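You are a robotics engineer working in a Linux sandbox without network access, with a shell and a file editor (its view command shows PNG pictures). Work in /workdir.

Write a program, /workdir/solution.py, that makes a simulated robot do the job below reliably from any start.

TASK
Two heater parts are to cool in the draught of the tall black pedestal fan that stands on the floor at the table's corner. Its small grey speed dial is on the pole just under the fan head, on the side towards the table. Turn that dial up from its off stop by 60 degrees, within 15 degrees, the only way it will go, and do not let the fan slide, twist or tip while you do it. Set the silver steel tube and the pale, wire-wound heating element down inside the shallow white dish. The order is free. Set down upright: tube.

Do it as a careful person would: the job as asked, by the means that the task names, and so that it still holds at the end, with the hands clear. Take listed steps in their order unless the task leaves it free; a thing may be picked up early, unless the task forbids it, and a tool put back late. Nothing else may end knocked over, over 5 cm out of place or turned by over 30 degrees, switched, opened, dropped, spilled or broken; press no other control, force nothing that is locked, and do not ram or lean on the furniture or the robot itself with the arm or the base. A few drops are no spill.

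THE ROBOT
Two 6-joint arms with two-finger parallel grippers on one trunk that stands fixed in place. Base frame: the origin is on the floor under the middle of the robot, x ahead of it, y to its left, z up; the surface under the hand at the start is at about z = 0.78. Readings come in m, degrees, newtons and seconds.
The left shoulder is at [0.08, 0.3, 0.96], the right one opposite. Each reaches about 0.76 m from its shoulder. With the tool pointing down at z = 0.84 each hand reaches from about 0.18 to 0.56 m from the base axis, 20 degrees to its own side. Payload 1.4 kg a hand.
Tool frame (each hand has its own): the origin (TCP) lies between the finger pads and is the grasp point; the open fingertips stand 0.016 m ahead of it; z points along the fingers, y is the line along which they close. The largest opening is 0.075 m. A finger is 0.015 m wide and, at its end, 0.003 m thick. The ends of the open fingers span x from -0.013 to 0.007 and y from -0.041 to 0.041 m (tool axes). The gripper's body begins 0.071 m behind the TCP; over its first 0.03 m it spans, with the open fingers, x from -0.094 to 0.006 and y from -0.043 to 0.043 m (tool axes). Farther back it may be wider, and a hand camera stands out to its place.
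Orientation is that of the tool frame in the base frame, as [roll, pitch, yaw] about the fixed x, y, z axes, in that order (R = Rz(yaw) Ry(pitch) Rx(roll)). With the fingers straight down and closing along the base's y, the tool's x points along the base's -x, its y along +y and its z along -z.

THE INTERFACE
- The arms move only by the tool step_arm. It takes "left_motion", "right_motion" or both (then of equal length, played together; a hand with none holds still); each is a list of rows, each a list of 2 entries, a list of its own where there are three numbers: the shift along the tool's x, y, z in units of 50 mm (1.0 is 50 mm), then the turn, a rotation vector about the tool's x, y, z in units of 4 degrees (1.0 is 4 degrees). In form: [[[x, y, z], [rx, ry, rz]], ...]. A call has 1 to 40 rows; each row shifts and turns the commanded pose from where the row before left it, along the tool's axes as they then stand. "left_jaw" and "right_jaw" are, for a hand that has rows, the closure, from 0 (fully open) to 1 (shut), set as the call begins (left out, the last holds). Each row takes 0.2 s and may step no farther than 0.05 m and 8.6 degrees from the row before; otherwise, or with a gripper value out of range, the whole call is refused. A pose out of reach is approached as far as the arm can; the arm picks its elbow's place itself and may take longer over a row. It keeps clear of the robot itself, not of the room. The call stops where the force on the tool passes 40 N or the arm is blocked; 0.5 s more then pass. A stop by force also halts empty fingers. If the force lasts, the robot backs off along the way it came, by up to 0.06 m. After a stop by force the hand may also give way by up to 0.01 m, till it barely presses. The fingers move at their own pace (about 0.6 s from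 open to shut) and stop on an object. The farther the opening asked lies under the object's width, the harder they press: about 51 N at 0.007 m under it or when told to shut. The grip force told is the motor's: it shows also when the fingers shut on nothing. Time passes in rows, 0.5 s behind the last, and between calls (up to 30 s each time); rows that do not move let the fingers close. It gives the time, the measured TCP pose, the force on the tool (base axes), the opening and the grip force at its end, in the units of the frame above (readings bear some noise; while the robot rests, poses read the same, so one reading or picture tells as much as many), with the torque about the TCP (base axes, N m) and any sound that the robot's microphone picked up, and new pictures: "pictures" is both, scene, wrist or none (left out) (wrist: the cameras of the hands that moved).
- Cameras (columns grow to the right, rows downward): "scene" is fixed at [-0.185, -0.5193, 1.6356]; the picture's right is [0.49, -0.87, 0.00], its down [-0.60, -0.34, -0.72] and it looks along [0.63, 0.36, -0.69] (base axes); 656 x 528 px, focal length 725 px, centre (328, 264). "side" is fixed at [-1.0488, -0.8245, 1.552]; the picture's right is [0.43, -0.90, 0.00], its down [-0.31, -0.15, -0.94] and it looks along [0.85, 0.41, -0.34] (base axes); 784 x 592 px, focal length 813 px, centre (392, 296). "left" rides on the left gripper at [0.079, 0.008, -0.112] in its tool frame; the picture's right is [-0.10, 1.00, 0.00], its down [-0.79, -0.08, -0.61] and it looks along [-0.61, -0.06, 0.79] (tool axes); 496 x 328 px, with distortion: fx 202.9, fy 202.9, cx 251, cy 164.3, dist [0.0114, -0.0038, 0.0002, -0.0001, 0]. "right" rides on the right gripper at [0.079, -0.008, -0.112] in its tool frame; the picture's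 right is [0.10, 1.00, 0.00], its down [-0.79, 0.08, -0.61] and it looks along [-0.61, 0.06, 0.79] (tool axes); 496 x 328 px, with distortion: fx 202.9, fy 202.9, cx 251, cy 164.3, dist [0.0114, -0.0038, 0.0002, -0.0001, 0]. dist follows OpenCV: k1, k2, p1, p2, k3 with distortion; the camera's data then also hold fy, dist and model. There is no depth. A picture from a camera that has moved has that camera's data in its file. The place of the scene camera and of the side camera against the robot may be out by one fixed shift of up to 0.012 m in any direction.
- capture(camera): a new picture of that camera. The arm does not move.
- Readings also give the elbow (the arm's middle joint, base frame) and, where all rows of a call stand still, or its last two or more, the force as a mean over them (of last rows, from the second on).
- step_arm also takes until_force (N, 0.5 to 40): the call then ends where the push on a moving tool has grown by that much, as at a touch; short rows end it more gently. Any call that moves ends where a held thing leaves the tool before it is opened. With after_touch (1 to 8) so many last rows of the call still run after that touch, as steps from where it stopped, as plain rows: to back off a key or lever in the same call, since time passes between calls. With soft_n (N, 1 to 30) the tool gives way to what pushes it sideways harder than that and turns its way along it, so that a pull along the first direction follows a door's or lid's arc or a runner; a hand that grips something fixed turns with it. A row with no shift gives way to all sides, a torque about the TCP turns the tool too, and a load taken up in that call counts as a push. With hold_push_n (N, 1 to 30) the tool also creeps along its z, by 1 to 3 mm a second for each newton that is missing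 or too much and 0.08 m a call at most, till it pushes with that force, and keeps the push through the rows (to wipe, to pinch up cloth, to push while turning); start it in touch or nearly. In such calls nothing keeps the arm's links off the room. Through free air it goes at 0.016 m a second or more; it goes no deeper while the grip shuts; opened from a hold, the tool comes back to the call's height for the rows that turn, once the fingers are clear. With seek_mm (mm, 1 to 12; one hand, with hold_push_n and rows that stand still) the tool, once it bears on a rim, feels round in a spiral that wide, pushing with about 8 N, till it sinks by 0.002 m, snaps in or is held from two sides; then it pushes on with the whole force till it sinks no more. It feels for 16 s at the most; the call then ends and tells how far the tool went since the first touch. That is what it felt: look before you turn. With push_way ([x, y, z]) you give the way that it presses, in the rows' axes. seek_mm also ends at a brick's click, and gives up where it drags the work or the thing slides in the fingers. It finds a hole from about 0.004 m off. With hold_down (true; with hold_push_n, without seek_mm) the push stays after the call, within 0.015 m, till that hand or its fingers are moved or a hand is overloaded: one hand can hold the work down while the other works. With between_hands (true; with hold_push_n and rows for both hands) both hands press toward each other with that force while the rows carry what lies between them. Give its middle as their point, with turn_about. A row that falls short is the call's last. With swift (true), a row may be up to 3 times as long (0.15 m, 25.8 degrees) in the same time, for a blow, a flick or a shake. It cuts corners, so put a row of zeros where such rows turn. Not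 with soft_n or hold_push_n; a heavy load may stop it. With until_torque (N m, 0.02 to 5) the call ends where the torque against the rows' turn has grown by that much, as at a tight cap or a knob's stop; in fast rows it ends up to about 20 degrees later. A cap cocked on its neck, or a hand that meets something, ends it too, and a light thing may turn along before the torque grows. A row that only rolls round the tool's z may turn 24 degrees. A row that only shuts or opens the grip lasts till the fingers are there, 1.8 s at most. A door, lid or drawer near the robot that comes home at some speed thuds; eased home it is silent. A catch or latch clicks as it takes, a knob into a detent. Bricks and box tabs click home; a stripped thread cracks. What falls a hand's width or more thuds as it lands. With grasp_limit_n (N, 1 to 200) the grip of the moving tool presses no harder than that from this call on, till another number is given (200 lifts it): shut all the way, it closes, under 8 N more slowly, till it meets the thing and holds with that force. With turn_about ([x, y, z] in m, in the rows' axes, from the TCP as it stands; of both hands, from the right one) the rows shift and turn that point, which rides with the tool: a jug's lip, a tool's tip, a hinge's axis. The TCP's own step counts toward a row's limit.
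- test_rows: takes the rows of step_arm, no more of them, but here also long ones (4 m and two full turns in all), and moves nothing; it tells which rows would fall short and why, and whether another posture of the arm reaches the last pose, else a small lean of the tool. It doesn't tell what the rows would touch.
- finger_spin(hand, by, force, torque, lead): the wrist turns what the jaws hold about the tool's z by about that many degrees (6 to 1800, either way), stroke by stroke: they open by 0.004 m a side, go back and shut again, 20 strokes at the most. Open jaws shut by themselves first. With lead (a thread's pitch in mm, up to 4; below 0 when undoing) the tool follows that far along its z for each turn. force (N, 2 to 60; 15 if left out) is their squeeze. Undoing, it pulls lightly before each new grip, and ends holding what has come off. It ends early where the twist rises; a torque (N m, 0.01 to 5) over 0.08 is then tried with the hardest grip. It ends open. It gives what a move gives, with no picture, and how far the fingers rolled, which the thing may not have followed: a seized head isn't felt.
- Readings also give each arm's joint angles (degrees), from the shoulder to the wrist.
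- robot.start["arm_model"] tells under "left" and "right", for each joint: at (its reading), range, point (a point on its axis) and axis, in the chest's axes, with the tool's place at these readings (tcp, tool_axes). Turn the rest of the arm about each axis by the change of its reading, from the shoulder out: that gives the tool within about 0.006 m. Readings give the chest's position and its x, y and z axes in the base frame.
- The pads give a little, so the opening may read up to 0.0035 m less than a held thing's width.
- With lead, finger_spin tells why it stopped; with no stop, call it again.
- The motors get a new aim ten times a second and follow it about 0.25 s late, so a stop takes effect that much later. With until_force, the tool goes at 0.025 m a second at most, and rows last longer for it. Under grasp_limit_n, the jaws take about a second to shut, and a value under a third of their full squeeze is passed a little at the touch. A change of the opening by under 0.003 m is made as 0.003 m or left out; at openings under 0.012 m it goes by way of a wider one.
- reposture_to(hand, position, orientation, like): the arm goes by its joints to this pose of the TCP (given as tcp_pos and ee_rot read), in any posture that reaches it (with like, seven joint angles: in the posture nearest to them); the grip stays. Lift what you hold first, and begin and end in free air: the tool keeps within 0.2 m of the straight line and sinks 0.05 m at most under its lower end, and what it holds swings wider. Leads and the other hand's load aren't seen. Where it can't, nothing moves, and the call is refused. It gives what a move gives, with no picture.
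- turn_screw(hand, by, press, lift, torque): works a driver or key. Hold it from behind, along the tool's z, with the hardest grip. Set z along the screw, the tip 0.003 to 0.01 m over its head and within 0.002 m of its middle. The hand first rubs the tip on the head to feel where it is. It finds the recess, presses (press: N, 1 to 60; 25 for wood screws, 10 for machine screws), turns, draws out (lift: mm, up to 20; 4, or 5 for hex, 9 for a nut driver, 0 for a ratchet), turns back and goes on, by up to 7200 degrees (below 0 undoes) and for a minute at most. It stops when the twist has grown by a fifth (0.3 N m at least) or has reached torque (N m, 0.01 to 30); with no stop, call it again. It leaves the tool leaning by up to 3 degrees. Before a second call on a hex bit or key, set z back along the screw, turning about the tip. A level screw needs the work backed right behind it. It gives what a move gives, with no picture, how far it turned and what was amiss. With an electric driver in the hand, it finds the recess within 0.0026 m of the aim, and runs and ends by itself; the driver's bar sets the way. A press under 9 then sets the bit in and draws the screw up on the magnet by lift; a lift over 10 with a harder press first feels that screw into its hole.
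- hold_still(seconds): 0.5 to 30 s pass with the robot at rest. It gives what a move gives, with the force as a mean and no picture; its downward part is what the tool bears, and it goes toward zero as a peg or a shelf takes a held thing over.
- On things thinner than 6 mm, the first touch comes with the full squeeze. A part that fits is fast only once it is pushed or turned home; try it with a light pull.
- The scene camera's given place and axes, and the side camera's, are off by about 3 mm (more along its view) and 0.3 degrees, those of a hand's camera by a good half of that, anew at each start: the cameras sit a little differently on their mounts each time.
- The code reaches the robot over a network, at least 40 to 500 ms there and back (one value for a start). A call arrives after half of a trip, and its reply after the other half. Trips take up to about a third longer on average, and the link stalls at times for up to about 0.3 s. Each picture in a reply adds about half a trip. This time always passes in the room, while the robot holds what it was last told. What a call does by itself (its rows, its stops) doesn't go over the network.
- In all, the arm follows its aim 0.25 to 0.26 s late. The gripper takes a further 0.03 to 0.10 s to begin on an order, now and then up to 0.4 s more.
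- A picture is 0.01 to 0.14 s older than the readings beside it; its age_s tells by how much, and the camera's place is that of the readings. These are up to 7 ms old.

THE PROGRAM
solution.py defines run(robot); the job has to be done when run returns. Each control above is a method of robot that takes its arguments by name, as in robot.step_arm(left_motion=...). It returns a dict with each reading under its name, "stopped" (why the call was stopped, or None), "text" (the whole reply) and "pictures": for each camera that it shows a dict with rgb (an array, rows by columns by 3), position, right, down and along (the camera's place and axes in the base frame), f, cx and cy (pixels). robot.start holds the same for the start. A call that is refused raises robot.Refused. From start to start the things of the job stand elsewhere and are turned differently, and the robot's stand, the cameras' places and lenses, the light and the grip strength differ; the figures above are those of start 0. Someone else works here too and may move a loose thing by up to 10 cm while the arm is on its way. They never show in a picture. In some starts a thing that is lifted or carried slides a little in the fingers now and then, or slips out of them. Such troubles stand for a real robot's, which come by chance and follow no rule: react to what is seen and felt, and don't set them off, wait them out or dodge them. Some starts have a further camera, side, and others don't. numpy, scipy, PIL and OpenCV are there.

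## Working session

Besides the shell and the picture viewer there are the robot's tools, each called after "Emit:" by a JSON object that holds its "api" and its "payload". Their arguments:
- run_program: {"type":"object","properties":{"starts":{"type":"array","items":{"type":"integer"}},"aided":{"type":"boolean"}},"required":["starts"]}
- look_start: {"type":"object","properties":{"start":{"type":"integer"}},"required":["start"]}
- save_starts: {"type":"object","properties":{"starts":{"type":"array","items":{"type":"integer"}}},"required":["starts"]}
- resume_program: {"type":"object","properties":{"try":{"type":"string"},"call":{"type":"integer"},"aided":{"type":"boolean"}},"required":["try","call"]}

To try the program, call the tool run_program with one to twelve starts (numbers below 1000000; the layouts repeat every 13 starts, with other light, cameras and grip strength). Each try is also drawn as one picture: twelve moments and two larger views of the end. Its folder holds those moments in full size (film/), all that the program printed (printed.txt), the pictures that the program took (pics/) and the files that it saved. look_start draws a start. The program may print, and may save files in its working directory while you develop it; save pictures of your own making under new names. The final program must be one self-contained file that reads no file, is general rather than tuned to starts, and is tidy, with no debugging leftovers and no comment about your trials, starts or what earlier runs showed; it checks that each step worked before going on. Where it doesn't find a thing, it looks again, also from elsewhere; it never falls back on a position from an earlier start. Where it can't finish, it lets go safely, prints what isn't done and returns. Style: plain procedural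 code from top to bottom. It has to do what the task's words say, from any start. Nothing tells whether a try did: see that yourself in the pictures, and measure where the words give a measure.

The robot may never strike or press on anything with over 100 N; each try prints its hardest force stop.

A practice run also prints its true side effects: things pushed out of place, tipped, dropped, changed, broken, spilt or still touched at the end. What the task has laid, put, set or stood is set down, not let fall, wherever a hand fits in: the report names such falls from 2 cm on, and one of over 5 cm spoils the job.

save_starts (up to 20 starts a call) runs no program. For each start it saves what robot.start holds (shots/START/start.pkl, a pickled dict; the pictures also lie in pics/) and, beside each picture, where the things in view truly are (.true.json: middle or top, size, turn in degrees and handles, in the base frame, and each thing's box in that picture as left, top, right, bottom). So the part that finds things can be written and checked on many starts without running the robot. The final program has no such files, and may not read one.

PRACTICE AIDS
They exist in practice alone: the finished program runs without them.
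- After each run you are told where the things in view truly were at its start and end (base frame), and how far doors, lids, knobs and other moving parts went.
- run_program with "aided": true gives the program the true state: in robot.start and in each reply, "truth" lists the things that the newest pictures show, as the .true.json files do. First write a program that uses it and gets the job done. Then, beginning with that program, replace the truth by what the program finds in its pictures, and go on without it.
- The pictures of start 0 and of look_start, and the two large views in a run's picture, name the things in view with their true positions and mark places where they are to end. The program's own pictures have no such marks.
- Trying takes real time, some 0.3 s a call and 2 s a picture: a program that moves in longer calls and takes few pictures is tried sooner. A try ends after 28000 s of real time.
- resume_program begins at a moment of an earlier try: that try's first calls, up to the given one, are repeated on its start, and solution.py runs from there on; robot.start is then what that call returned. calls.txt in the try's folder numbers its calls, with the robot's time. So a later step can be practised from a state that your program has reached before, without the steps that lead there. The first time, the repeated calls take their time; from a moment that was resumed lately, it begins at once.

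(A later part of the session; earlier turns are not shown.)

```bash
cd /workdir; cat src/p1*.py src/p2*.py
```

```text
import numpy as np
import cv2
from scipy.sparse import csr_matrix
from scipy.sparse.csgraph import dijkstra
from scipy.spatial import cKDTree
from scipy.spatial.transform import Rotation

# ---------------------------------------------------------------- geometry

X, Y, Z = np.eye(3)
TABLE_Z = 0.78


def turn(axis, angle):
    """Rotation matrices about a unit axis; the angle (degrees) may be an array."""
    a = np.radians(np.asarray(angle, float))[..., None, None]
    k = np.cross(np.eye(3), axis)
    return np.eye(3) + np.sin(a) * k + (1 - np.cos(a)) * (k @ k)


def frame(rot, pos):
    rot, pos = np.asarray(rot, float), np.asarray(pos, float)
    out = np.zeros(np.broadcast_shapes(rot.shape[:-2], pos.shape[:-1]) + (4, 4))
    out[..., :3, :3], out[..., :3, 3], out[..., 3, 3] = rot, pos, 1
    return out


def shift(pos):
    return frame(np.eye(3), pos)


def flat(x, y, yaw, z=TABLE_Z):
    """The frame of something that stands on a level surface."""
    return frame(turn(Z, yaw), np.stack(np.broadcast_arrays(x, y, z), -1))


def inverse(pose):
    rot = np.swapaxes(pose[..., :3, :3], -1, -2)
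    return frame(rot, -(rot @ pose[..., :3, 3:])[..., 0])


def carry(pose, points):
    return points @ np.swapaxes(pose[..., :3, :3], -1, -2) + pose[..., None, :3, 3]


def rotvec(rot):
    return Rotation.from_matrix(rot).as_rotvec()


def rotmat(vec):
    return Rotation.from_rotvec(vec).as_matrix()


def yaw_of(pose):
    return np.degrees(np.arctan2(pose[..., 1, 0], pose[..., 0, 0]))


def unit(v):
    return v / np.maximum(np.linalg.norm(v, axis=-1, keepdims=True), 1e-12)


def between(a, b, s):
    """Poses at the fractions s of the straight way from a to b."""
    s = np.asarray(s, float)[:, None]
    vec = rotvec(a[:3, :3].T @ b[:3, :3])
    return frame(a[:3, :3] @ rotmat(s * vec), a[:3, 3] + s * (b[:3, 3] - a[:3, 3]))


def apart(a, b):
    """Distance (m) and angle (degrees) between poses."""
    cos = ((a[..., :3, :3] * b[..., :3, :3]).sum((-1, -2)) - 1) / 2
    return np.linalg.norm(a[..., :3, 3] - b[..., :3, 3], axis=-1), np.degrees(np.arccos(np.clip(cos, -1, 1)))


def combos(*values):
    return [g.ravel() for g in np.meshgrid(*values, indexing="ij")]


# ---------------------------------------------------------------- the arms

HANDS = ("right", "left")
SIDE = {"right": -1, "left": 1}
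UPPER_ARM, FOREARM, FOREARM_OFFSET, WRIST_LINK = 0.264, 0.245, 0.06, 0.074
WRIST_TO_TCP = np.array([0.044, 0, 0.1663])
JOINT_LOW = np.array([-145, -88, 14, -88, -88, -118.0])
JOINT_HIGH = np.array([145, 118, 175, 88, 88, 118.0])
FULL_OPENING = 0.075


def arm_base(hand):
    return np.array([0.06, 0.3 * SIDE[hand], 0.96])


def link_frames(hand, q):
    """Frames of upper arm, forearm, wrist link and tool for joint angles q (the right arm's signs)."""
    q = np.moveaxis(np.asarray(q, float), -1, 0)
    upper = frame(turn(Z, q[0]), arm_base(hand)) @ frame(turn(Y, q[1]), 0.02 * X)
    fore = upper @ frame(turn(Y, q[2]), UPPER_ARM * Z)
    wrist = fore @ frame(turn(Y, q[3]), FOREARM * Z - FOREARM_OFFSET * X) @ shift(WRIST_LINK * Z)
    tool = wrist @ frame(turn(X, q[4]) @ turn(Z, q[5]), 0 * Z) @ shift(WRIST_TO_TCP)
    return upper, fore, wrist, tool


def joint_margin(q):
    """How many degrees the joints keep from their limits and from a tight fold (below 0: out of reach)."""
    fold = np.maximum(q[..., 1] + 15, 140 - q[..., 2])
    return np.minimum(np.minimum(q - JOINT_LOW, JOINT_HIGH - q).min(-1), fold)


def solve_joints(hand, pose):
    """The joint angles for tool poses."""
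    rot = pose[..., :3, :3]
    w = pose[..., :3, 3] - rot @ WRIST_TO_TCP - arm_base(hand)
    q1 = np.degrees(np.arctan2(w[..., 1], w[..., 0]))
    m = turn(Z, -q1) @ rot
    pitch = np.arctan2(m[..., 0, 2], m[..., 2, 2]) % (2 * np.pi)
    out = np.hypot(w[..., 0], w[..., 1]) - 0.02 - WRIST_LINK * np.sin(pitch)
    up = w[..., 2] - WRIST_LINK * np.cos(pitch)
    fore = np.hypot(FOREARM, FOREARM_OFFSET)
    bend = np.arccos(np.clip((out ** 2 + up ** 2 - UPPER_ARM ** 2 - fore ** 2) / (2 * UPPER_ARM * fore), -1, 1))
    q2 = np.arctan2(out, up) - np.arctan2(fore * np.sin(bend), UPPER_ARM + fore * np.cos(bend))
    q3 = bend + np.arctan2(FOREARM_OFFSET, FOREARM)
    return np.degrees(np.stack([np.radians(q1), q2, q3, pitch - q2 - q3, -np.arcsin(np.clip(m[..., 1, 2], -1, 1)),
                                np.arctan2(m[..., 1, 0], m[..., 1, 1])], -1))


def beads(a, b, n):
    return np.linspace(np.array(a, float), np.array(b, float), n)


def hand_balls(hand, opening):
    """Balls (x, y, z, radius) in the tool frame that cover the gripper."""
    balls = [beads([-0.044, 0, -0.1, 0.034], [-0.044, 0, -0.166, 0.036], 3),
             beads([0.0, 0.008 * SIDE[hand], -0.12, 0.009], [0.06, 0.008 * SIDE[hand], -0.124, 0.009], 4),
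             [[0.087, 0.008 * SIDE[hand], -0.122, 0.018]]]
    for s in (-1, 1):
        y = opening / 2
        balls += [beads([-0.005, s * 0.031, -0.076, 0.015], [-0.082, s * 0.031, -0.076, 0.015], 4),
                  beads([-0.003, s * (y + 0.012), -0.066, 0.013], [-0.082, s * (y + 0.012), -0.066, 0.013], 4),
                  beads([0.003, s * (y + 0.001), 0.013, 0.003], [-0.002, s * (y + 0.009), -0.046, 0.01], 7),
                  beads([-0.006, s * (y + 0.001), 0.011, 0.003], [-0.058, s * (y + 0.009), -0.048, 0.01], 7)]
    return np.vstack(balls + [[[-0.005, 0, -0.076, 0.015], [-0.082, 0, -0.076, 0.015]]])


LINK_BALLS = (beads([0, 0, 0.05, 0.045], [0, 0, UPPER_ARM, 0.052], 5),
              beads([-FOREARM_OFFSET, 0, 0.03, 0.05], [-FOREARM_OFFSET, 0, FOREARM, 0.042], 6),
              np.array([[-0.03, 0, -0.05, 0.036], [-0.04, 0, 0, 0.036], [-0.07, 0, 0, 0.038]]))


def body_balls(hand, q, opening, load=None):
    """Centres and radii of the balls that cover an arm, its gripper and its load."""
    tool_balls = hand_balls(hand, opening) if load is None else np.vstack([hand_balls(hand, opening), load])
    parts = LINK_BALLS + (tool_balls,)
    centres = [carry(f, b[:, :3]) for f, b in zip(link_frames(hand, q), parts)]
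    return np.concatenate(centres, -2), np.concatenate([b[:, 3] for b in parts])


# ---------------------------------------------------------------- obstacles: (shape, frame, half sizes, extra room)

DIAL_Z, DIAL_OUT, DIAL_RADIUS, DIAL_HALF = 0.955, 0.049, 0.0137, 0.0048
POLE_RADIUS, HEAD_Z, CAGE_OUT, CAGE_RADIUS = 0.0167, 1.171, 0.2, 0.29
TUBE_RADIUS, FOOT_RADIUS, TUBE_HEIGHT = 0.0177, 0.0195, 0.0955
ELEMENT_HALF = np.array([0.05, 0.0155, 0.0155])
BENCH_WIDTH, POST = 0.367, ([0.078, -0.36, 0], [0.122, -0.315, 1.2])
END_FOR_END = frame(turn(Y, 180), TUBE_HEIGHT * Z)
ON_EDGE = frame(turn(X, -57), ELEMENT_HALF * Y) @ shift(-ELEMENT_HALF * Y)
DISH_HALF, DISH_HEIGHT, DISH_WALL, DISH_FLOOR = np.array([0.095, 0.075]), 0.034, 0.0095, 0.004


def block(pose, low, high, room=0.0):
    low, high = np.array(low, float), np.array(high, float)
    return "block", pose @ shift((low + high) / 2), (high - low) / 2, room


def rod(pose, radius, low, high, room=0.0):
    return "rod", pose @ shift((low + high) / 2 * Z), np.array([radius, radius, (high - low) / 2]), room


def object_obstacles(name, pose, room):
    """The fan's frame is on the floor under the pole, with x the way that it blows. The bench's is at the corner of its
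    top, with x along the edge that faces the fan. A loose thing's is in the middle of its underside."""
    if name == "fan":
        head = pose @ frame(turn(Y, 90), HEAD_Z * Z)
        return [rod(pose, POLE_RADIUS, 0, HEAD_Z, room), block(pose, [-0.02, -0.02, 0.91], [0.02, 0.02, 1.0], room + 0.01),
                rod(head, 0.0675, -0.115, 0.12, room), ("cage", *rod(head, CAGE_RADIUS, CAGE_OUT - 0.08, CAGE_OUT + 0.08, room)[1:])]
    if name == "bench":
        return [block(pose, [0, -1.2, -0.8], [2.5, 0, 0]), block(pose, *POST, room),
                block(pose, [0, -0.9, 0.48], [2.5, -0.327, 0.55], room)]
    if name == "tube":
        return [rod(pose, TUBE_RADIUS + 0.001, 0, TUBE_HEIGHT, room)]
    if name == "element":
        return [block(pose, -ELEMENT_HALF * [1, 1, 0], ELEMENT_HALF * [1, 1, 2], room)]
    (a, b), w, h = DISH_HALF, DISH_WALL, DISH_HEIGHT
    return [block(pose, [-a, -b, 0], [a, w - b, h], room), block(pose, [-a, b - w, 0], [a, b, h], room),
            block(pose, [-a, -b, 0], [w - a, b, h], room), block(pose, [a - w, -b, 0], [a, b, h], room)]


def thing_balls(name):
    """Balls that cover a part, in its own frame."""
    if name == "tube":
        return beads([0, 0, 0.017, 0.021], [0, 0, TUBE_HEIGHT - 0.015, 0.02], 5)
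    return beads([-0.036, 0, ELEMENT_HALF[2], 0.02], [0.036, 0, ELEMENT_HALF[2], 0.02], 5)


def lying(name, slope=0):
    """A part's frame when it lies along x with its middle over the origin, at this slope with its low end on the ground."""
    length, radius, down = (TUBE_HEIGHT, FOOT_RADIUS, TUBE_HEIGHT / 2) if name == "tube" else ELEMENT_HALF * [2, 1, 1]
    height = length / 2 * np.abs(np.sin(np.radians(slope))) + radius * np.cos(np.radians(slope))
    on_side = turn(Z, 90) @ turn(X, 90) if name == "tube" else np.eye(3)
    return frame(turn(Y, slope) @ on_side, np.multiply.outer(height, Z)) @ shift(-down * Z)


def toppled(name, poses):
    return name == "tube" and np.all(poses[..., 2, 2] < 0.95)


def wall_gap(poses, name):
    """How far a part keeps inside the walls, at these poses in the dish's frame."""
    shape = lathe((FOOT_RADIUS, 0), (TUBE_RADIUS, TUBE_HEIGHT)) if name == "tube" else rectangle(*ELEMENT_HALF)
    return (DISH_HALF - DISH_WALL - np.abs(carry(poses, shape)[..., :2])).min((-1, -2))


def arm_obstacles(hand, q, room):
    upper, fore, wrist, tool = link_frames(hand, q)
    return [rod(upper, 0.052, -0.05, UPPER_ARM + 0.05, room), block(wrist, [-0.1, -0.04, -0.1], [0.01, 0.04, 0.04], room),
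            rod(fore @ shift(-FOREARM_OFFSET * X), 0.05, -0.02, FOREARM + 0.04, room),
            block(tool, [-0.095, -0.06, -0.2], [0.1, 0.06, 0.016], room)]


DECK = block(np.eye(4), [-0.1, -0.43, 0.81], [0.155, 0.43, 0.87], 0.005)
MAST = rod(shift([-0.02, 0, 0]), 0.05, 0, 1.7, 0.02)


def distance(obstacle, points):
    shape, pose, half, room = obstacle
    x, y, z = np.abs(np.tensordot(pose[:3, :3], points - pose[:3, 3], (0, -1)))
    if shape == "block":
        beyond = [x - half[0], y - half[1], z - half[2]]
    else:
        radius = np.sqrt(x * x + y * y)
        depth = half[2] if shape == "rod" else np.interp(radius, [0.145, 0.235, 0.29], [0.08, 0.062, 0.02])
        beyond = [radius - half[0], z - depth]
    return np.sqrt(sum(np.maximum(d, 0) ** 2 for d in beyond)) + np.minimum(np.max(beyond, 0), 0) - room


def gap(obstacles, centres, radii, most=0.05):
    """The least distance between sets of balls and the obstacles, counted up to a limit."""
    points, sizes = centres.reshape(-1, 3), np.broadcast_to(radii, centres.shape[:-1]).ravel()
    columns, margins = np.ascontiguousarray(points.T, np.float32), (sizes + most).astype(np.float32)
    least = np.full(len(points), most)
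    for obstacle in obstacles:
        _, pose, half, room = obstacle
        bounds = zip(columns, pose[:3, 3].tolist(), (np.abs(pose[:3, :3]) @ half + room).tolist())
        near = np.flatnonzero(np.all([np.abs(c - middle) - extent < margins for c, middle, extent in bounds], 0))
        least[near] = np.minimum(least[near], distance(obstacle, points[near]) - sizes[near])
    return least.reshape(centres.shape[:-1]).min(-1)


def clearance(hand, q, opening, obstacles, load=None):
    return gap(obstacles, *body_balls(hand, q, opening, load))


def plan_joint_path(hand, start, goal, opening, obstacles, load=None, wish=0.03):
    """Tool poses along a clear way through joint space, found in a random road map; None if there is none."""
    weight, ends = np.array([1, 1, 0.8, 0.5, 0.4, 0.25]) / 120, np.array([start, goal])
    end_gaps = clearance(hand, ends, opening, obstacles, load)
    least = min(end_gaps.min() - 0.002, 0.005)

    def best_route(nodes, i, j, checks):
        way = np.linspace(nodes[i], nodes[j], checks + 2)[1:-1]
        free = clearance(hand, way, opening, obstacles, load)
        crowding = (np.maximum(1 - free / wish, 0) ** 2).mean(0)
        cost = 0.005 + np.linalg.norm((nodes[i] - nodes[j]) * weight, axis=-1) * (1 + 10 * crowding)
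        clear = (free.min(0) > least) & (joint_margin(way).min(0) > -3)
        graph = csr_matrix((cost[clear], (i[clear], j[clear])), (len(nodes), len(nodes)))
        before, route = dijkstra(graph, False, len(nodes) - 1, True)[1], [0]
        while before[route[-1]] >= 0:
            route.append(before[route[-1]])
        return nodes[route] if len(route) > 1 else None

    direct, rng = np.linspace(start, goal, 40), np.random.default_rng(0)
    enough = np.clip(np.linspace(*end_gaps, 40) - 0.003, least, wish)
    if np.all(clearance(hand, direct, opening, obstacles, load) > enough) and joint_margin(direct).min() > -3:
        return link_frames(hand, direct)[3]
    for count in (250, 500, 800):
        nodes = start + rng.uniform(-0.3, 1.3, (6 * count, 1)).clip(0, 1) * (goal - start)
        nodes += rng.normal(size=nodes.shape) * rng.uniform(3, 35, (len(nodes), 1)) * [0.5, 1, 1, 1, 1, 1]
        nodes = nodes[(joint_margin(nodes) > 8) & (nodes[:, 2] > 40)]
        nodes = nodes[clearance(hand, nodes, opening, obstacles, load) > least + 0.01]
        nodes = np.vstack([start, nodes[:count], goal])
        j = cKDTree(nodes * weight).query(nodes * weight, min(12, len(nodes)))[1]
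        pairs = np.unique(np.sort(np.c_[np.repeat(j[:, 0], j.shape[1] - 1), j[:, 1:].ravel()], 1), axis=0)
        route = best_route(nodes, *pairs.T, 4)
        if route is not None:
            route = best_route(route, *np.triu_indices(len(route), 1), 40)
        if route is not None:
            return link_frames(hand, np.vstack([np.linspace(a, b, 30) for a, b in zip(route, route[1:])]))[3]
    return None

# ---------------------------------------------------------------- what is believed
# One Gaussian holds the place (x, y, yaw, z, pitch, roll) of each object, the pose error of each fixed camera, and for
# each arm its joint offsets, its joint slack, a shift of the whole arm, and the error of its camera's mount.

PARTS = ("element", "tube")
THINGS = ("dish",) + PARTS
OBJECTS = ("bench", "fan") + THINGS
SIZES = {"right": 21, "left": 21, "scene": 6, "side": 6, **dict.fromkeys(OBJECTS, 6)}
SLOT = {name: np.arange(end - size, end) for (name, size), end in zip(SIZES.items(), np.cumsum(list(SIZES.values())))}
SLACK = np.array([0.2, 0.3, 0.35, 0.55, 0.45, 0.35])


def read_pose(reply, hand):
    rot = Rotation.from_euler("xyz", reply[hand + "_ee_rot"], degrees=True).as_matrix()
    return frame(rot, reply[hand + "_tcp_pos"])


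def first_belief(reply):
    """The arms read best where they start: there the shift of the whole arm cancels the joint offsets."""
    spread = np.eye(sum(SIZES.values()))
    for name in ("scene", "side"):
        spread[SLOT[name], SLOT[name]] = [0.005] * 3 + [0.007] * 3
    for hand in HANDS:
< truncated lines 323-520 >
...um(1) > 0.35]
    return np.vstack([trace(rectangle(*DISH_HALF, DISH_HEIGHT), 1, 0.01),
                      trace(rectangle(*(DISH_HALF - DISH_WALL), DISH_HEIGHT), -1, 0.01), foot])


def tube_edges(eye, fallen=False):
    """The steel mirrors what is round it: from afar it looks dark, and lying down its flanks do."""
    close = np.linalg.norm(eye) < 0.25
    body, rings = outline(lathe((TUBE_RADIUS, 0.004 * (not fallen)), (TUBE_RADIUS, TUBE_HEIGHT)), eye, 0, 0.005), []
    body[:, 6] = -1 * (np.abs(body[:, 5]) > 0.9 if fallen else not close)
    if eye[2] > TUBE_HEIGHT + 0.02:
        body, rings = body[body[:, 2] < TUBE_HEIGHT - 0.003], [trace(circle(TUBE_RADIUS - 0.0009, TUBE_HEIGHT), -1, 0.004)]
    if eye[2] < -0.02:
        body, rings = body[body[:, 2] > 0.003], [trace(circle(TUBE_RADIUS - 0.0009, 0), 1, 0.004)]
    if close and not fallen:
        rings.append(outline(lathe((FOOT_RADIUS, 0.0005), (FOOT_RADIUS, 0.003)), eye, 0, 0.005))
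    return np.vstack([body] + rings)


def element_edges(eye):
    middle = ELEMENT_HALF[2] * Z
    edges = [outline(corners([-0.042, -0.0142, -0.0142], [0.042, 0.0142, 0.0142]) + middle, eye, 0, 0.006, X)]
    for side in turn(X, [0, 90, 180, 270]):
        if unit((eye - middle) * [0.35, 1, 1]) @ side[:, 2] > 0.55:
            coil = trace(rectangle(0.038, 0.009, 0.0095) @ side.T + middle, -1, 0.006)
            plates = trace(rectangle(0.0417, 0.012, 0.0155) @ side.T + middle, -1, 0.003)
            edges += [coil[np.abs(coil[:, 3]) > 0.9], plates[np.abs(plates[:, 3]) < 0.1]]
    if np.linalg.norm(eye) < 0.25:
        whole = outline(corners([-0.0497, -0.0149, -0.0149], [0.0497, 0.0149, 0.0149]) + middle, eye, 0, 0.004)
        edges.append(whole[np.abs(whole[:, 0]) > 0.043])
    return np.vstack(edges)


def model_of(name, pose):
    if toppled(name, pose):
        return lambda eye: tube_edges(eye, True)
    return {"fan": fan_edges, "bench": bench_edges, "dish": dish_edges, "tube": tube_edges, "element": element_edges}[name]


DARK_SPOTS = {"tube": lathe((0.008, TUBE_HEIGHT), (0.012, TUBE_HEIGHT)),
              "element": np.stack(combos(np.linspace(-0.033, 0.033, 12), *[[-0.004, 0.004]] * 2), -1) + ELEMENT_HALF[2] * Z}


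# ---------------------------------------------------------------- fitting the models to pictures


def edge_pixels(view, eye, edges):
    """Where the edge points lie in the picture and the direction to their left; eye: the camera in their frame."""
    pixels = project(view, eye, edges[:, :3])
    along = unit(project(view, eye, edges[:, :3] + 0.001 * edges[:, 3:6]) - pixels)
    return pixels, np.stack([along[..., 1], -along[..., 0]], -1)


def find_edges(view, eye, edges, reach):
    """For each edge point: its pixel and normal, how far along the normal an edge lies, and how clear that is."""
    pixels, normals = edge_pixels(view, eye, edges)
    marks = np.arange(-reach - 1.5, reach + 1.6, 0.5)
    line = pixels[:, None] + marks[:, None] * normals[:, None]
    beside = normals[:, None, ::-1] * [1, -1]
    colours = sum(sample(view["image"], line + k * beside) for k in (-1, 0, 1)) / 3
    step, sign = colours[:, 4:] - colours[:, :-4], edges[:, 6:]
    strength = np.where(sign == 0, np.hypot(step.mean(-1), 2 * step.std(-1)), step.mean(-1) * sign)
    strength *= sample(view["free"], line[:, 2:-2]) > 0.99
    marks, left, middle, right = marks[3:-3], strength[:, :-2], strength[:, 1:-1], strength[:, 2:]
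    peaks = np.where((middle > left) & (middle >= right), np.tanh(middle / 0.11), 0)
    rows, best = np.arange(len(edges)), np.argmax(peaks * np.exp(-(marks / reach) ** 2), 1)
    a, b, c = left[rows, best], middle[rows, best], right[rows, best]
    offsets = marks[best] + 0.25 * (a - c) / np.minimum(a - 2 * b + c, -1e-9)
    return pixels, normals, np.clip(offsets, -reach, reach), np.maximum(peaks[rows, best], 0)


def obstacles_of(state, names, room):
    return [obstacle for name in names for obstacle in object_obstacles(name, place_of(state, name), room)]


def in_sight(view, camera, points, shades):
    """Which points are in the picture and hidden neither by the robot nor by these obstacles."""
    seen = sample(view["free"], project(view, camera, points)) > 0.99
    rays = camera[:3, 3] - points[seen, None]
    steps = np.r_[np.arange(0.008, 0.1, 0.008), np.arange(0.1, 1.3, 0.025)][:, None]
    rays = points[seen, None] + unit(rays) * np.minimum(steps, np.linalg.norm(rays, axis=-1, keepdims=True))
    seen[seen] = np.all([distance(obstacle, rays).min(1) > -0.001 for obstacle in [DECK] + shades], 0)
    return seen


def visible_edges(state, view, name, known):
    camera, pose = camera_of(state, view), place_of(state, name)
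    edges = model_of(name, pose)((inverse(pose) @ camera)[:3, 3])
    pixels = project(view, camera, carry(pose, edges[:, :3]))
    edges = edges[np.unique(np.c_[pixels // 2, edges[:, 6]], axis=0, return_index=True)[1]]
    shades = obstacles_of(state, known, -0.002)
    if name == "fan":
        shades = [obstacle for obstacle in shades if obstacle[0] != "cage"]
        shades.append(rod(pose @ frame(turn(Y, 90), DIAL_Z * Z), DIAL_RADIUS - 0.002, DIAL_OUT - 0.003, DIAL_OUT + 0.003))
    return edges[in_sight(view, camera, carry(pose, edges[:, :3]), shades)]


def unexplained(state, view, known):
    """The picture with the edges of these objects masked out, so that they cannot be taken for something else."""
    free = view["free"].copy()
    for name in known:
        edges, eye = visible_edges(state, view, name, known), eyes_of(state, view, name)
        ends = edges[:, None, :3] + edges[:, None, 3:6] * [[-0.008], [0.008]]
        cv2.polylines(free, project(view, eye, ends).round().astype(np.int32), False, 0, 3)
    return {**view, "free": free, "evidence": None}


def darkness(state, views, name, known):
    """How much darker than the bench around it the tube's bore or the element's coil looks, where it shows best."""
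    pose, shades, options = place_of(state, name), obstacles_of(state, known, -0.002), [(0, 0)]
    for view in views:
        camera, shades_of_grey = camera_of(state, view), []
        for points in (carry(pose, DARK_SPOTS[name]), carry(pose, lathe((0.06, 0), (0.075, 0)))):
            points = points[in_sight(view, camera, points, shades)]
            shades_of_grey.append(sample(view["image"], project(view, camera, points)).mean(-1))
        dark, pale = shades_of_grey
        if len(dark) > 15 and len(pale) > 5:
            options.append((len(dark) / np.linalg.norm((camera - pose)[:3, 3]), np.percentile(pale, 75) - np.median(dark)))
    return max(options)[1]


def groove_depth(state, view, top):
    """How clearly the tube's streaks break off and come back just before an end, as they do at the bead round its foot."""
    eye = (END_FOR_END if top else np.eye(4)) @ eyes_of(state, view, "tube")
    along, around = np.arange(-0.006, 0.025, 0.0005), np.degrees(np.arctan2(eye[1, 3], eye[0, 3])) + np.arange(-65, 66, 5)
    pixels = project(view, eye, turn(Z, around) @ X * TUBE_RADIUS + along[:, None, None] * Z)
    if eye[2, 3] < 0 or sample(view["free"], pixels).mean() < 0.9:
        return 0
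    grey = np.exp(sample(view["image"], pixels).mean(-1))
    grey -= grey.mean(1, keepdims=True)
    streaks = grey[along > 0.012].mean(0)
    like = np.clip(grey @ streaks / (streaks @ streaks + 1), 0, 1)
    banks = np.minimum(np.maximum.accumulate(like), np.maximum.accumulate(like[::-1])[::-1])
    return (banks - like)[along < 0.012].max()


def brassiness(state, view, known):
    """How clearly the element's terminals show at each end of its top, +y side, underside and -y side (nan: unseen)."""
    pose, camera, scores = place_of(state, "element"), camera_of(state, view), np.full((4, 2), np.nan)
    shades = obstacles_of(state, [name for name in known if name != "element"], -0.002)
    patch = np.stack(combos(np.linspace(0.0435, 0.0495, 5), np.linspace(-0.012, 0.012, 17), [ELEMENT_HALF[2]]), -1)
    for face, end in np.ndindex(scores.shape):
        side = pose @ frame(turn(X, -90 * face) @ turn(Z, 180 * end), ELEMENT_HALF[2] * Z)
        points = carry(side, patch)
        if unit(camera[:3, 3] - points.mean(0)) @ side[:3, 2] > 0.35 and in_sight(view, camera, points, shades).mean() > 0.8:
            yellow = sample(view["image"], project(view, camera, points)) @ [0.5, 0.5, -1]
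            scores[face, end] = np.percentile(yellow, 88) - np.percentile(yellow, 30)
    return scores


def evidence_maps(view):
    """Half-size maps of how much an edge of each direction and kind stands out, for 5 tolerances."""
    image, maps = cv2.pyrDown(view["image"]), []
    gx, gy = cv2.Sobel(image, cv2.CV_32F, 1, 0) / 4, cv2.Sobel(image, cv2.CV_32F, 0, 1) / 4
    for a in np.arange(16) * np.pi / 8:
        across, along = gx * np.cos(a) + gy * np.sin(a), gy * np.cos(a) - gx * np.sin(a)
        skew = 2 * np.sqrt((along ** 2).mean(-1))
        maps.append([across.mean(-1) - skew, np.sqrt((across ** 2).mean(-1)) - skew])
    maps = np.tanh(np.maximum(np.array(maps, np.float32), 0) / 0.1).reshape((32,) + image.shape[:2])
    free = cv2.erode(view["free"], np.ones((3, 3)))[::2, ::2]
    levels = []
    for size in (1, 3, 5, 9, 15):
        kernel = cv2.getStructuringElement(cv2.MORPH_ELLIPSE, (size, size))
        spread = np.array([cv2.blur(cv2.dilate(m * free, kernel), (size, size)) for m in maps])
        spread = spread.reshape((16, 2) + free.shape)
        levels.append((100 * free * (spread - 0.7 * spread.mean(0) - 0.2)).astype(np.int8))
    return np.array(levels)


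def match(view, model, eyes, metres, pixels, most=50):
    """Scores for many poses of the camera in an object's frame, with a tolerance in metres plus pixels."""
    if view["evidence"] is None:
        view["evidence"] = evidence_maps(view)
    height, width = view["evidence"].shape[-2:]
    scores, groups = np.zeros(len(eyes)), np.round(unit(eyes[:, :3, 3]) * 5) @ [1, 11, 121]
    for group in np.unique(groups):
        members = np.flatnonzero(groups == group)
        edges = model(eyes[members, :3, 3].mean(0))
        if len(edges) == 0:
            continue
        edges = edges[::len(edges) // most + 1]
        spots, normals = edge_pixels(view, eyes[members], edges)
        ranges = np.linalg.norm(edges[:, :3] - eyes[members, None, :3, 3], axis=-1)
        level = np.searchsorted([1.5, 3, 6, 11], pixels + metres * view["focal"][0] / ranges)
        way = np.round(np.arctan2(normals[..., 1], normals[..., 0]) * 8 / np.pi).astype(int) + 8 * (edges[:, 6] < 0)
        u, v = np.moveaxis(np.clip(spots / 2 + 0.5, 0, [width - 1, height - 1]).astype(int), -1, 0)
        scores[members] = view["evidence"][level, way % 16, (edges[:, 6] == 0) * 1, v, u].mean(1) / 100
    return scores


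def eyes_of(states, view, name):
    return inverse(place_of(states, name)) @ camera_of(states, view)


def refine(belief, state, views, names, known, reaches=(6, 4, 3, 2, 2)):
    """Fit the edges from this state on. Returns the new belief, a score, and each object's (found, visible) edges."""
    mean, cov = belief
    prior, nudges = np.linalg.inv(cov), 0.01 * np.sqrt(np.diag(cov))
    for index, reach in enumerate(reaches):
        if index in (0, 2):
            parts = [(view, name, visible_edges(state, view, name, known)) for view in views for name in names]
        hessian, pull, tally = prior.copy(), prior @ (mean - state), {name: np.zeros(2) for name in names}
        for view, name, edges in parts:
            if len(edges) < 4:
                continue
            slot = np.r_[SLOT[view["name"]], SLOT[name]]
            pixels, normals, offsets, clear = find_edges(view, eyes_of(state, view, name), edges, reach)
            moved = project(view, eyes_of(state + np.diag(nudges)[slot], view, name), edges[:, :3])
            slopes = ((moved - pixels) * normals).sum(-1) / nudges[slot, None]
            weights = clear / (1 + (3 * offsets / reach) ** 2) * min(0.6, 40 / len(edges))
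            hessian[np.ix_(slot, slot)] += slopes * weights @ slopes.T
            pull[slot] += slopes @ (weights * offsets)
            showing = 0.7 if toppled(name, place_of(state, name)) else 1
            tally[name] += (clear * np.exp(-(offsets / 1.5) ** 2)).sum(), showing * len(edges)
        state = state + np.linalg.solve(hessian, pull)
    score = sum(found - 0.3 * visible for found, visible in tally.values()) - (state - mean) @ prior @ (state - mean)
    return (state, np.linalg.inv(hessian)), score, tally


def align(belief, views, names, known, hints=()):
    """Search the likely states for the one that fits the pictures best, and refine it."""
    rng, (mean, cov) = np.random.default_rng(0), belief
    root, draws = np.linalg.cholesky(cov), np.zeros((1, len(mean)))
    for width, tolerance in ((1.1, 7), (0.4, 4), (0.2, 2)):
        draws = np.vstack([draws, np.repeat(draws, 600 // len(draws), 0) + width * rng.normal(size=(600, len(mean)))])
        states = mean + draws @ root.T
        scores = sum(match(view, model_of(name, place_of(mean, name)), eyes_of(states, view, name), 0, tolerance, 90)
                     for view in views for name in names)
        draws = draws[np.argsort(-scores)[:20]]
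    starts = [mean, *hints, *(mean + draws[:2] @ root.T)]
    return max((refine(belief, start, views, names, known) for start in starts), key=lambda fit: fit[1])


def search(belief, views, name, places, step, swing, count=4):
    """The best few distinct places for an object, from a grid with these steps (m, degrees). What shows well in one
    picture counts for more than what shows poorly in all."""
    (state, cov), rng = belief, np.random.default_rng(0)
    states = state + rng.normal(size=(30, len(state))) @ np.linalg.cholesky(cov).T
    doubts = [0.8 * view["focal"][0] * np.linalg.norm(camera_of(states, view)[:, :3, 2].std(0)) for view in views]

    def score(places, metres):
        total = 0
        for view, doubt in zip(views, doubts):
            eyes = inverse(pose_of(places)) @ camera_of(state, view)
            fit = match(view, model_of(name, pose_of(places[0])), eyes, metres, doubt)
            if name in DARK_SPOTS and not toppled(name, pose_of(places[0])):
                grey = view["image"].mean(-1)
                dark = (np.percentile(grey, 90) - grey).clip(0.1, 1).astype(np.float32) * view["free"]
                fit = (fit + 0.1) * sample(dark, project(view, eyes, DARK_SPOTS[name][::5])).mean(1)
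            total = total + fit * np.abs(fit)
        return total

    scores, found = score(places, 0.6 * step), []
    for _ in range(3 * count):
        best = places[np.argmax(scores)]
        scores[np.linalg.norm(places[:, :2] - best[:2], axis=1) < 1.6 * step] *= 0.35
        near = best + rng.uniform(-1, 1, (150, 6)) * [step, step, swing, 0, 0, 0]
        near_scores = score(near, 0.15 * step)
        found.append((near_scores.max(), near[np.argmax(near_scores)]))
    return [place for _, place in sorted(found, key=lambda f: -f[0])[:count]]
```

```bash
cd /workdir; sed -n 18,235p src/p2.py
```

```text
def first_belief(reply):
    """The arms read best where they start: there the shift of the whole arm cancels the joint offsets."""
    spread = np.eye(sum(SIZES.values()))
    for name in ("scene", "side"):
        spread[SLOT[name], SLOT[name]] = [0.005] * 3 + [0.007] * 3
    for hand in HANDS:
        slot = SLOT[hand]
        spread[slot, slot] = np.r_[0.8, 0.5, 0.6, 1.8, 2.8, 2.8, SLACK, [0.002] * 3, [0.003] * 3, [0.0015] * 3]
        q = solve_joints(hand, read_pose(reply, hand))
        tips = link_frames(hand, q + np.vstack([np.zeros(6), np.eye(6)]))[3][:, :3, 3]
        spread[slot[12:15]] -= (tips[1:] - tips[0]).T @ spread[slot[:6]]
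    return np.zeros(len(spread)), spread @ spread.T


def true_pose(state, hand, reading):
    """Where the tool really is when it reads as this pose."""
    error = state[..., SLOT[hand]]
    q = solve_joints(hand, reading) + error[..., :6] + error[..., 6:12]
    return shift(error[..., 12:15]) @ link_frames(hand, q)[3]


def reading_joints(state, hand, pose):
    """What the joints read when the tool really is at this pose."""
    error = state[SLOT[hand]]
    return solve_joints(hand, shift(-error[12:15]) @ pose) - error[:6] - error[6:12]


def pose_of(values):
    x, y, yaw, z, pitch, roll = np.moveaxis(values, -1, 0)
    return flat(x, y, yaw, z) @ frame(turn(Y, pitch) @ turn(X, roll), 0 * Z)


def values_of(pose):
    (x, y, z), (a, b, c) = np.moveaxis(pose[..., :3, 3], -1, 0), np.moveaxis(pose[..., 2, :3], -1, 0)
    return np.stack([x, y, yaw_of(pose), z, *np.degrees([np.arctan2(-a, np.hypot(b, c)), np.arctan2(b, c)])], -1)


def place_of(state, name):
    return pose_of(state[..., SLOT[name]])


def camera_of(state, view):
    error = state[..., SLOT[view["name"]][-6:]]
    camera = view["camera"] @ frame(rotmat(error[..., :3]), error[..., 3:])
    if view["name"] not in HANDS:
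        return camera
    return true_pose(state, view["name"], view["reading"]) @ inverse(view["reading"]) @ camera


def assume(belief, slot, mean, spread, modes=None):
    """A belief in which these entries are started afresh; each row of modes is a way they may vary together."""
    state, cov = belief[0].copy(), belief[1].copy()
    state[slot], cov[slot], cov[:, slot] = mean, 0, 0
    cov[np.ix_(slot, slot)] = np.diag(np.square(spread)) + (0 if modes is None else modes.T @ modes)
    return state, cov


def loosen(belief, slot, keep, spread):
    """A belief in which these entries have wandered: they keep a share of their value and gain some doubt."""
    state, cov = belief[0].copy(), belief[1].copy()
    state[slot] *= keep
    cov[slot] *= keep
    cov[:, slot] *= keep
    cov[slot, slot] += np.square(spread)
    return state, cov


# ---------------------------------------------------------------- pictures


def project(view, camera, points):
    """Pixels of points; those behind or far beside the lens land outside the picture."""
    p = carry(inverse(camera), points)
    xy = p[..., :2] / np.maximum(p[..., 2:], 0.005)
    r = np.minimum(xy[..., :1] ** 2 + xy[..., 1:] ** 2, 3)
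    return xy * (1 + view["dist"][0] * r + view["dist"][1] * r * r) * view["focal"] + view["centre"]


def sample(image, pixels):
    """Interpolated picture values at pixels of any array shape; zero outside."""
    points = np.clip(pixels, -9, 9999).reshape(-1, 2).astype(np.float32)
    grid = np.pad(points, ((0, 512 - len(points) % 512), (0, 0))).reshape(-1, 512, 2)
    values = cv2.remap(image, grid, None, cv2.INTER_LINEAR).reshape(grid.shape[0] * 512, -1)
    return values[:len(points)].reshape(pixels.shape[:-1] + image.shape[2:])


def corners(low, high):
    return np.stack(combos(*zip(low, high)), -1).astype(float)


def cover(view, pose, points, grow=3):
    """Mark as hidden the part of the picture that the convex body with these corners takes up."""
    pixels = np.clip(project(view, view["camera"], carry(pose, points)), -4000, 4000)
    hull = cv2.convexHull(pixels.round().astype(np.int32))
    cv2.fillConvexPoly(view["free"], hull, 0)
    cv2.polylines(view["free"], [hull], True, 0, 2 * grow + 1)


def camera_frame(picture):
    axes = np.array([picture[k] for k in ("right", "down", "along")]).T
    return frame(Rotation.from_matrix(axes).as_matrix(), picture["position"])


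def make_view(reply, name):
    """A picture (as logarithms, so that light does not matter) with its camera, and with the robot masked out."""
    picture = reply["pictures"][name]
    rgb = picture["rgb"].astype(np.float32)
    view = {"name": name, "camera": camera_frame(picture), "dist": picture.get("dist", (0, 0)),
            "centre": np.array([picture["cx"], picture["cy"]]),
            "focal": np.array([picture["f"], picture.get("fy", picture["f"])]),
            "image": np.log(cv2.GaussianBlur(rgb, (0, 0), 0.6) + 10), "evidence": None,
            "free": np.pad(np.ones(np.subtract(rgb.shape[:2], 4), np.float32), 2)}
    if name in HANDS:
        tool = view["reading"] = read_pose(reply, name)
        half = reply[name + "_width"] / 2
        finger = np.vstack([corners([-0.006, half, 0.015], [0.007, half + 0.003, 0.015]),
                            corners([-0.08, half, -0.075], [0.009, half + 0.022, -0.061])])
        for body in (finger, finger * [1, -1, 1], corners([-0.094, -0.046, -0.09], [0.009, 0.046, -0.061])):
            cover(view, tool, body)
        return view
    cover(view, DECK[1], corners(-DECK[2], DECK[2]), 1)
    for hand in HANDS:
        centres, radii = body_balls(hand, solve_joints(hand, read_pose(reply, hand)), reply[hand + "_width"])
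        sizes = picture["f"] * (radii + 0.004) / np.maximum(carry(inverse(view["camera"]), centres)[:, 2], 0.1)
        for pixel, size in zip(np.clip(project(view, view["camera"], centres), -4000, 4000), sizes):
            cv2.circle(view["free"], pixel.astype(int).tolist(), int(size), 0, -1)
    return view


# ---------------------------------------------------------------- edge models
# A model gives, for an eye in the object's frame, one row for each point on an edge: its place, the edge's
# direction, and what lies to the left of it as the eye sees it (1: the brighter side, -1: the darker, 0: either).


def circle(radius, z, count=24):
    a = np.linspace(0, 2 * np.pi, count, endpoint=False)
    return np.stack([radius * np.cos(a), radius * np.sin(a), np.full(count, z)], -1)


def rectangle(a, b, z):
    return np.array([[-a, -b, z], [a, -b, z], [a, b, z], [-a, b, z]])


def lathe(*rings):
    return np.vstack([circle(radius, z) for radius, z in rings])


def facing(points, height):
    """Points turned from about z to about x, at this height."""
    return points[:, [2, 0, 1]] + height * Z


def trace(path, sign, step, closed=True):
    path = np.vstack([path, path[:1]] if closed else [path])
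    way = np.r_[0, np.cumsum(np.linalg.norm(np.diff(path, axis=0), axis=1))]
    count = max(int(round(way[-1] / step)), 1)
    marks = (np.arange(count) + 0.5) / count * way[-1]
    points = np.stack([np.interp(marks, way, c) for c in path.T], -1)
    return np.c_[points, unit(np.diff(path, axis=0))[np.searchsorted(way, marks) - 1], np.full(count, sign)]


def outline(points, eye, sign, step, along=None):
    """The silhouette of a convex body, with the body to its left; if an axis is given, only the parts along it."""
    ahead = unit(points.mean(0) - eye)
    right = unit(np.cross(ahead, [0.3, 0.2, 1]))
    rays = (points - eye) / np.maximum((points - eye) @ ahead, 0.005)[:, None]
    plane = np.stack([rays @ right, rays @ np.cross(right, ahead)], -1).astype(np.float32)
    edges = trace(points[cv2.convexHull(plane, returnPoints=False)[:, 0]], sign, step)
    return edges if along is None else edges[np.abs(edges[:, 3:6] @ along) > 0.9]


def fan_edges(eye):
    box = np.vstack([corners(-half, half) for half in [0.03, 0.03, 0.055] - 0.008 * (1 - np.eye(3))]) + DIAL_Z * Z
    motor = facing(lathe((0.055, -0.115), (0.0675, -0.071), (0.0675, 0.1), (0.052, 0.115)), HEAD_Z)
    edges = [outline(lathe((POLE_RADIUS, 0.1), (POLE_RADIUS, 0.88)), eye, -1, 0.025, Z),
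             outline(lathe((POLE_RADIUS, 1.02), (POLE_RADIUS, 1.07)), eye, -1, 0.012, Z),
             trace(circle(0.2, 0.017), 0, 0.045), outline(box, eye, -1, 0.007), outline(motor, eye, -1, 0.02)]
    sight = eye - [DIAL_OUT, 0, DIAL_Z]
    if np.linalg.norm(sight) < 0.35:
        rims = [(DIAL_RADIUS - inset, DIAL_OUT + s * (DIAL_HALF - 0.002 + inset)) for s in (-1, 1) for inset in (0, 0.002)]
        edges.append(outline(facing(lathe(*rims), DIAL_Z), eye, 0, 0.002))
        if unit(sight)[0] > 0.1:
            for centre in circle(0.0256, 0, 6)[:4]:
                edges.append(trace(facing(rectangle(0.0099, 0.0054, 0.0316) + centre, DIAL_Z), 1, 0.004))
    else:
        for side in (1, -1):
            hoop = trace(facing(circle(CAGE_RADIUS - 0.002, CAGE_OUT - 0.002, 90), HEAD_Z), side, 0.05)
            hoop[:, :3] += side * 0.004 * unit(np.cross(eye - hoop[:, :3], hoop[:, 3:6]))
            edges.append(hoop)
    return np.vstack(edges)


def bench_edges(eye):
    rim = np.array([[0, -BENCH_WIDTH, 0], [0, 0, 0], [0.9, 0, 0]])
    edges = [trace(rim, -1, 0.015, False), outline(corners(*POST).clip(max=0.3), eye, 0, 0.04, Z)]
    for side, outward, depth in ((rim[:2], -X, 0.028), (rim[1:], Y, 0.068)):
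        if eye @ outward > 0.3 * eye[2]:
            edges.append(trace(side - depth * Z, -1, 0.03, False))
    return np.vstack(edges)


def dish_edges(eye):
    foot = trace(rectangle(*(DISH_HALF - 0.006), 0), 1, 0.016)
    foot = foot[(np.cross(foot[:, 3:6], Z) * unit(eye - foot[:, :3])).sum(1) > 0.35]
    return np.vstack([trace(rectangle(*DISH_HALF, DISH_HEIGHT), 1, 0.01),
                      trace(rectangle(*(DISH_HALF - DISH_WALL), DISH_HEIGHT), -1, 0.01), foot])


def tube_edges(eye, fallen=False):
    """The steel mirrors what is round it: from afar it looks dark, and lying down its flanks do."""
    close = np.linalg.norm(eye) < 0.25
    body, rings = outline(lathe((TUBE_RADIUS, 0.004 * (not fallen)), (TUBE_RADIUS, TUBE_HEIGHT)), eye, 0, 0.005), []
    body[:, 6] = -1 * (np.abs(body[:, 5]) > 0.9 if fallen else not close)
    if eye[2] > TUBE_HEIGHT + 0.02:
        body, rings = body[body[:, 2] < TUBE_HEIGHT - 0.003], [trace(circle(TUBE_RADIUS - 0.0009, TUBE_HEIGHT), -1, 0.004)]
    if eye[2] < -0.02:
        body, rings = body[body[:, 2] > 0.003], [trace(circle(TUBE_RADIUS - 0.0009, 0), 1, 0.004)]
    if close and not fallen:
```

```bash
cd /workdir; cat src/p3.py
```

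```text
# ---------------------------------------------------------------- moving
# The job is one dictionary: the robot, its last reply, the belief, the objects found so far, the part that is held
# with the tool's pose in that part's frame, and for each hand the commanded pose, the way its joints last moved, and
# its joints at the last look.


def start_job(robot):
    reply = robot.start
    return {"robot": robot, "reply": reply, "belief": first_belief(reply), "known": [], "expected": THINGS,
            "held": None, "grip": None, "set down": set(), "fallen": set(), "clicks": 0, "rng": np.random.default_rng(0),
            "command": {hand: read_pose(reply, hand) for hand in HANDS},
            "lean": {hand: np.zeros(6) for hand in HANDS},
            "looked": {hand: solve_joints(hand, read_pose(reply, hand)) for hand in HANDS}}


def place(job, name):
    return place_of(job["belief"][0], name)


def missing(job):
    return [name for name in job["expected"] if name not in job["known"]]


def forget(job, name):
    job["known"] = [other for other in job["known"] if other != name]


def joints_read(job, hand):
    return solve_joints(hand, read_pose(job["reply"], hand))


def tool_pose(job, hand):
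    return true_pose(job["belief"][0], hand, read_pose(job["reply"], hand))


def opening_of(job, hand):
    return job["reply"][hand + "_width"]


def load_of(job, slide=0.0):
    """Balls in the tool frame that cover the held part, also if it should slide down so far in the fingers."""
    if job["held"] is None:
        return None
    balls = np.vstack([thing_balls(job["held"]) - [0, 0, drop, 0] for drop in {0, slide}])
    return np.c_[carry(inverse(job["grip"]), balls[:, :3]), balls[:, 3]]


def own_body(job, hand):
    other = HANDS[hand == "right"]
    return [DECK, MAST] + arm_obstacles(other, joints_read(job, other), 0.03)


def surroundings(job, hand, room):
    """All that an arm must keep clear of. While a thing is missing, it may stand anywhere on the bench."""
    obstacles = obstacles_of(job["belief"][0], [name for name in job["known"] if name != job["held"]], room)
    if "bench" in job["known"] and missing(job):
        obstacles.append(block(place(job, "bench"), [0, -BENCH_WIDTH, 0], [2.5, 0, TUBE_HEIGHT + DISH_FLOOR], room))
    return obstacles + own_body(job, hand)


def reach_margin(job, hand, poses):
    """The joints at these poses, and by how many degrees they keep within reach; one less for each missing mm."""
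    q = solve_joints(hand, poses)
    margin = np.minimum(joint_margin(q), joint_margin(reading_joints(job["belief"][0], hand, poses)))
    return q, margin - 1000 * apart(link_frames(hand, q)[3], poses)[0]


def leeway(job, hand, poses, opening):
    """How far the arm keeps from its surroundings at these poses (-1 where it cannot reach), and its joints there."""
    q, margin = reach_margin(job, hand, poses)
    free = np.full(margin.shape, -1.0)
    if np.any(margin > 4):
        free[margin > 4] = clearance(hand, q[margin > 4], opening, surroundings(job, hand, 0), load_of(job))
    return free, q


def send(job, hand, poses, opening=None, **options):
    """Command these poses, one a row unless a step is too long for that. Returns why the arm stopped, or None."""
    poses = np.concatenate([job["command"][hand][None], poses])
    metres, degrees = apart(poses[:-1], poses[1:])
    parts = np.maximum(metres / 0.048, degrees / 8.3).astype(int) + 1
    poses = np.concatenate([between(a, b, np.arange(1, n + 1) / n) for a, b, n in zip(poses, poses[1:], parts)])
    if opening is not None:
        options[hand + "_jaw"] = float(np.clip(1 - opening / FULL_OPENING, 0, 1))
    for batch in np.array_split(poses, (len(poses) + 39) // 40):
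        steps = inverse(np.concatenate([job["command"][hand][None], batch[:-1]])) @ batch
        rows = np.stack([steps[:, :3, 3] / 0.05, np.degrees(rotvec(steps[:, :3, :3])) / 4], 1).tolist()
        try:
            job["reply"] = reply = job["robot"].step_arm(**{hand + "_motion": rows}, **options)
        except job["robot"].Refused:
            return "refused"
        job["clicks"] += "click" in str(reply.get("heard"))
        lost = reply["stopped"] or "out of reach" in reply["text"] or apart(batch[-1], read_pose(reply, hand))[0] > 0.05
        job["command"][hand] = read_pose(reply, hand) if lost else batch[-1]
        if lost:
            debug("lost", job=job, hand=hand)
            return reply["stopped"] or "fell short"
    return None


def dead_band(hand, q):
    """How far each joint trails its command, in degrees: friction grows with the lever that a joint bears."""
    upper, fore, wrist, tool = (f[:2, 3] for f in link_frames(hand, q))
    levers = np.linalg.norm(tool - np.array([upper, fore, wrist]), axis=1)
    return np.r_[0.2, [0, 0.25, 0.3] + levers * [1.35, 0.6, 1.6], 0.3, 0.25]


def follow(job, hand, poses, speed=0.1, **options):
    """Lead the tool through these true poses, with a soft start and stop and with friction made up for."""
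    q = np.vstack([joints_read(job, hand), reading_joints(job["belief"][0], hand, poses)])
    path = link_frames(hand, q)[3]
    metres, degrees = apart(path[:-1], path[1:])
    way = np.r_[0, np.cumsum(np.maximum(metres, degrees * max(0.003, speed / 30)) + 1e-9)]
    count = int(np.ceil(way[-1] / (speed * 0.2))) + 2
    ramp = np.minimum(np.minimum(np.arange(count), np.arange(count)[::-1]) + 0.7, 2)
    q = np.stack([np.interp(np.r_[0, np.cumsum(ramp)] / ramp.sum() * way[-1], way, c) for c in q.T], -1)
    lean, aims = job["lean"][hand], []
    sag = solve_joints(hand, job["command"][hand]) - q[0] - lean * dead_band(hand, q[0])
    for before, after in zip(q, q[1:]):
        lean = np.clip(lean + (after - before) / 0.15, -1, 1)
        aims.append(after + sag + lean * dead_band(hand, after))
    job["lean"][hand] = lean
    return send(job, hand, link_frames(hand, np.clip(aims, JOINT_LOW + 3, JOINT_HIGH))[3], **options)


def glide(job, hand, goal, speed=0.08, **options):
    return follow(job, hand, between(tool_pose(job, hand), goal, np.linspace(0.1, 1, 10)), speed, **options)


def settle(job, hand, goal, within=0.002, tries=3):
    """Lead the soft arm on until it has come to the goal; ease off if it is held up. Returns the distance that is left."""
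    for _ in range(tries):
        metres, degrees = apart(tool_pose(job, hand), goal)
        if (metres < within and degrees < 1.5) or glide(job, hand, goal, 0.04):
            break
        short = (goal - tool_pose(job, hand))[:3, 3]
        if np.linalg.norm(short) > 0.009 + 0.15 * metres:
            send(job, hand, shift(-short) @ job["command"][hand][None])
            break
    return apart(tool_pose(job, hand), goal)[0]


def set_jaws(job, hand, opening, rows=3, **options):
    return send(job, hand, np.array([job["command"][hand]] * rows), opening, **options)


def travel(job, hand, goal, room=0.015, speed=0.18, **options):
    """Go to a pose round the obstacles. Returns whether the arm got there."""
    start, end = solve_joints(hand, np.array([tool_pose(job, hand), goal]))
    path = plan_joint_path(hand, start, end, opening_of(job, hand), surroundings(job, hand, room), load_of(job, 0.025))
    return path is not None and not follow(job, hand, path, speed, **options)


def rise(job, hand):
    """Take the hand up and back in a straight line, just far enough to have room."""
    now = tool_pose(job, hand)
    back, up = combos(np.arange(0, 0.101, 0.02), np.arange(0, 0.161, 0.02))
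    offsets = up[:, None] * Z + back[:, None] * unit((arm_base(hand) - now[:3, 3]) * [1, 1, 0])
    free = leeway(job, hand, shift(np.linspace(0, offsets, 7)) @ now, opening_of(job, hand))[0]
    worth = np.minimum(free[-1], 0.035) + 5 * np.minimum(free.min(0) - min(free[0, 0], 0.01), 0) - 0.05 * up - 0.08 * back
    if np.argmax(worth) > 0:
        glide(job, hand, shift(offsets[np.argmax(worth)]) @ now)


# ---------------------------------------------------------------- looking


def photograph(job, hand, pictures="wrist"):
    """New pictures, with the arm at rest. The slack of its joints has changed by as much as they have moved."""
    send(job, hand, job["command"][hand][None], pictures=pictures)
    q = joints_read(job, hand)
    keep = min(0.9, np.exp(-np.linalg.norm(q - job["looked"][hand]) / 40))
    job["belief"] = loosen(job["belief"], SLOT[hand][6:12], keep, SLACK * np.sqrt(1 - keep ** 2))
    job["looked"][hand] = q
    return [make_view(job["reply"], name) for name in job["reply"]["pictures"]]


def camera_mount(job, hand):
    """The hand's camera in its tool frame."""
    start = job["robot"].start
    return inverse(read_pose(start, hand)) @ camera_frame(start["pictures"][hand])


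def aim_camera(job, hand, target, eyes):
    """Tool poses, at random rolls, that put the camera at these places with the target in view above the fingers."""
    ahead, rng = unit(target - eyes), job["rng"]
    right = unit(np.cross(rng.normal(size=eyes.shape), ahead))
    rot = np.stack([right, np.cross(ahead, right), ahead], -1)
    rot = rot @ turn(X, -rng.uniform(0, 24, len(eyes))) @ turn(Y, rng.uniform(-25, 25, len(eyes)))
    return frame(rot, eyes) @ inverse(camera_mount(job, hand))


def go_to_view(job, hand, target, eyes, merits, room, posture=None):
    """Bring the camera to the best of these places that has room and needs no strange posture."""
    poses = aim_camera(job, hand, target, eyes)
    free, q = leeway(job, hand, poses, opening_of(job, hand))
    strange = np.linalg.norm((q - (joints_read(job, hand) if posture is None else posture)) * [1, 1, 1, 1, 1, 0.5], axis=1)
    worth = merits - strange / 120 + 60 * np.minimum(free - room, 0) + np.minimum(joint_margin(q) - 20, 0) / 30
    return any(travel(job, hand, poses[i], room / 2) for i in np.argsort(-worth)[:4] if free[i] > room / 2)
```

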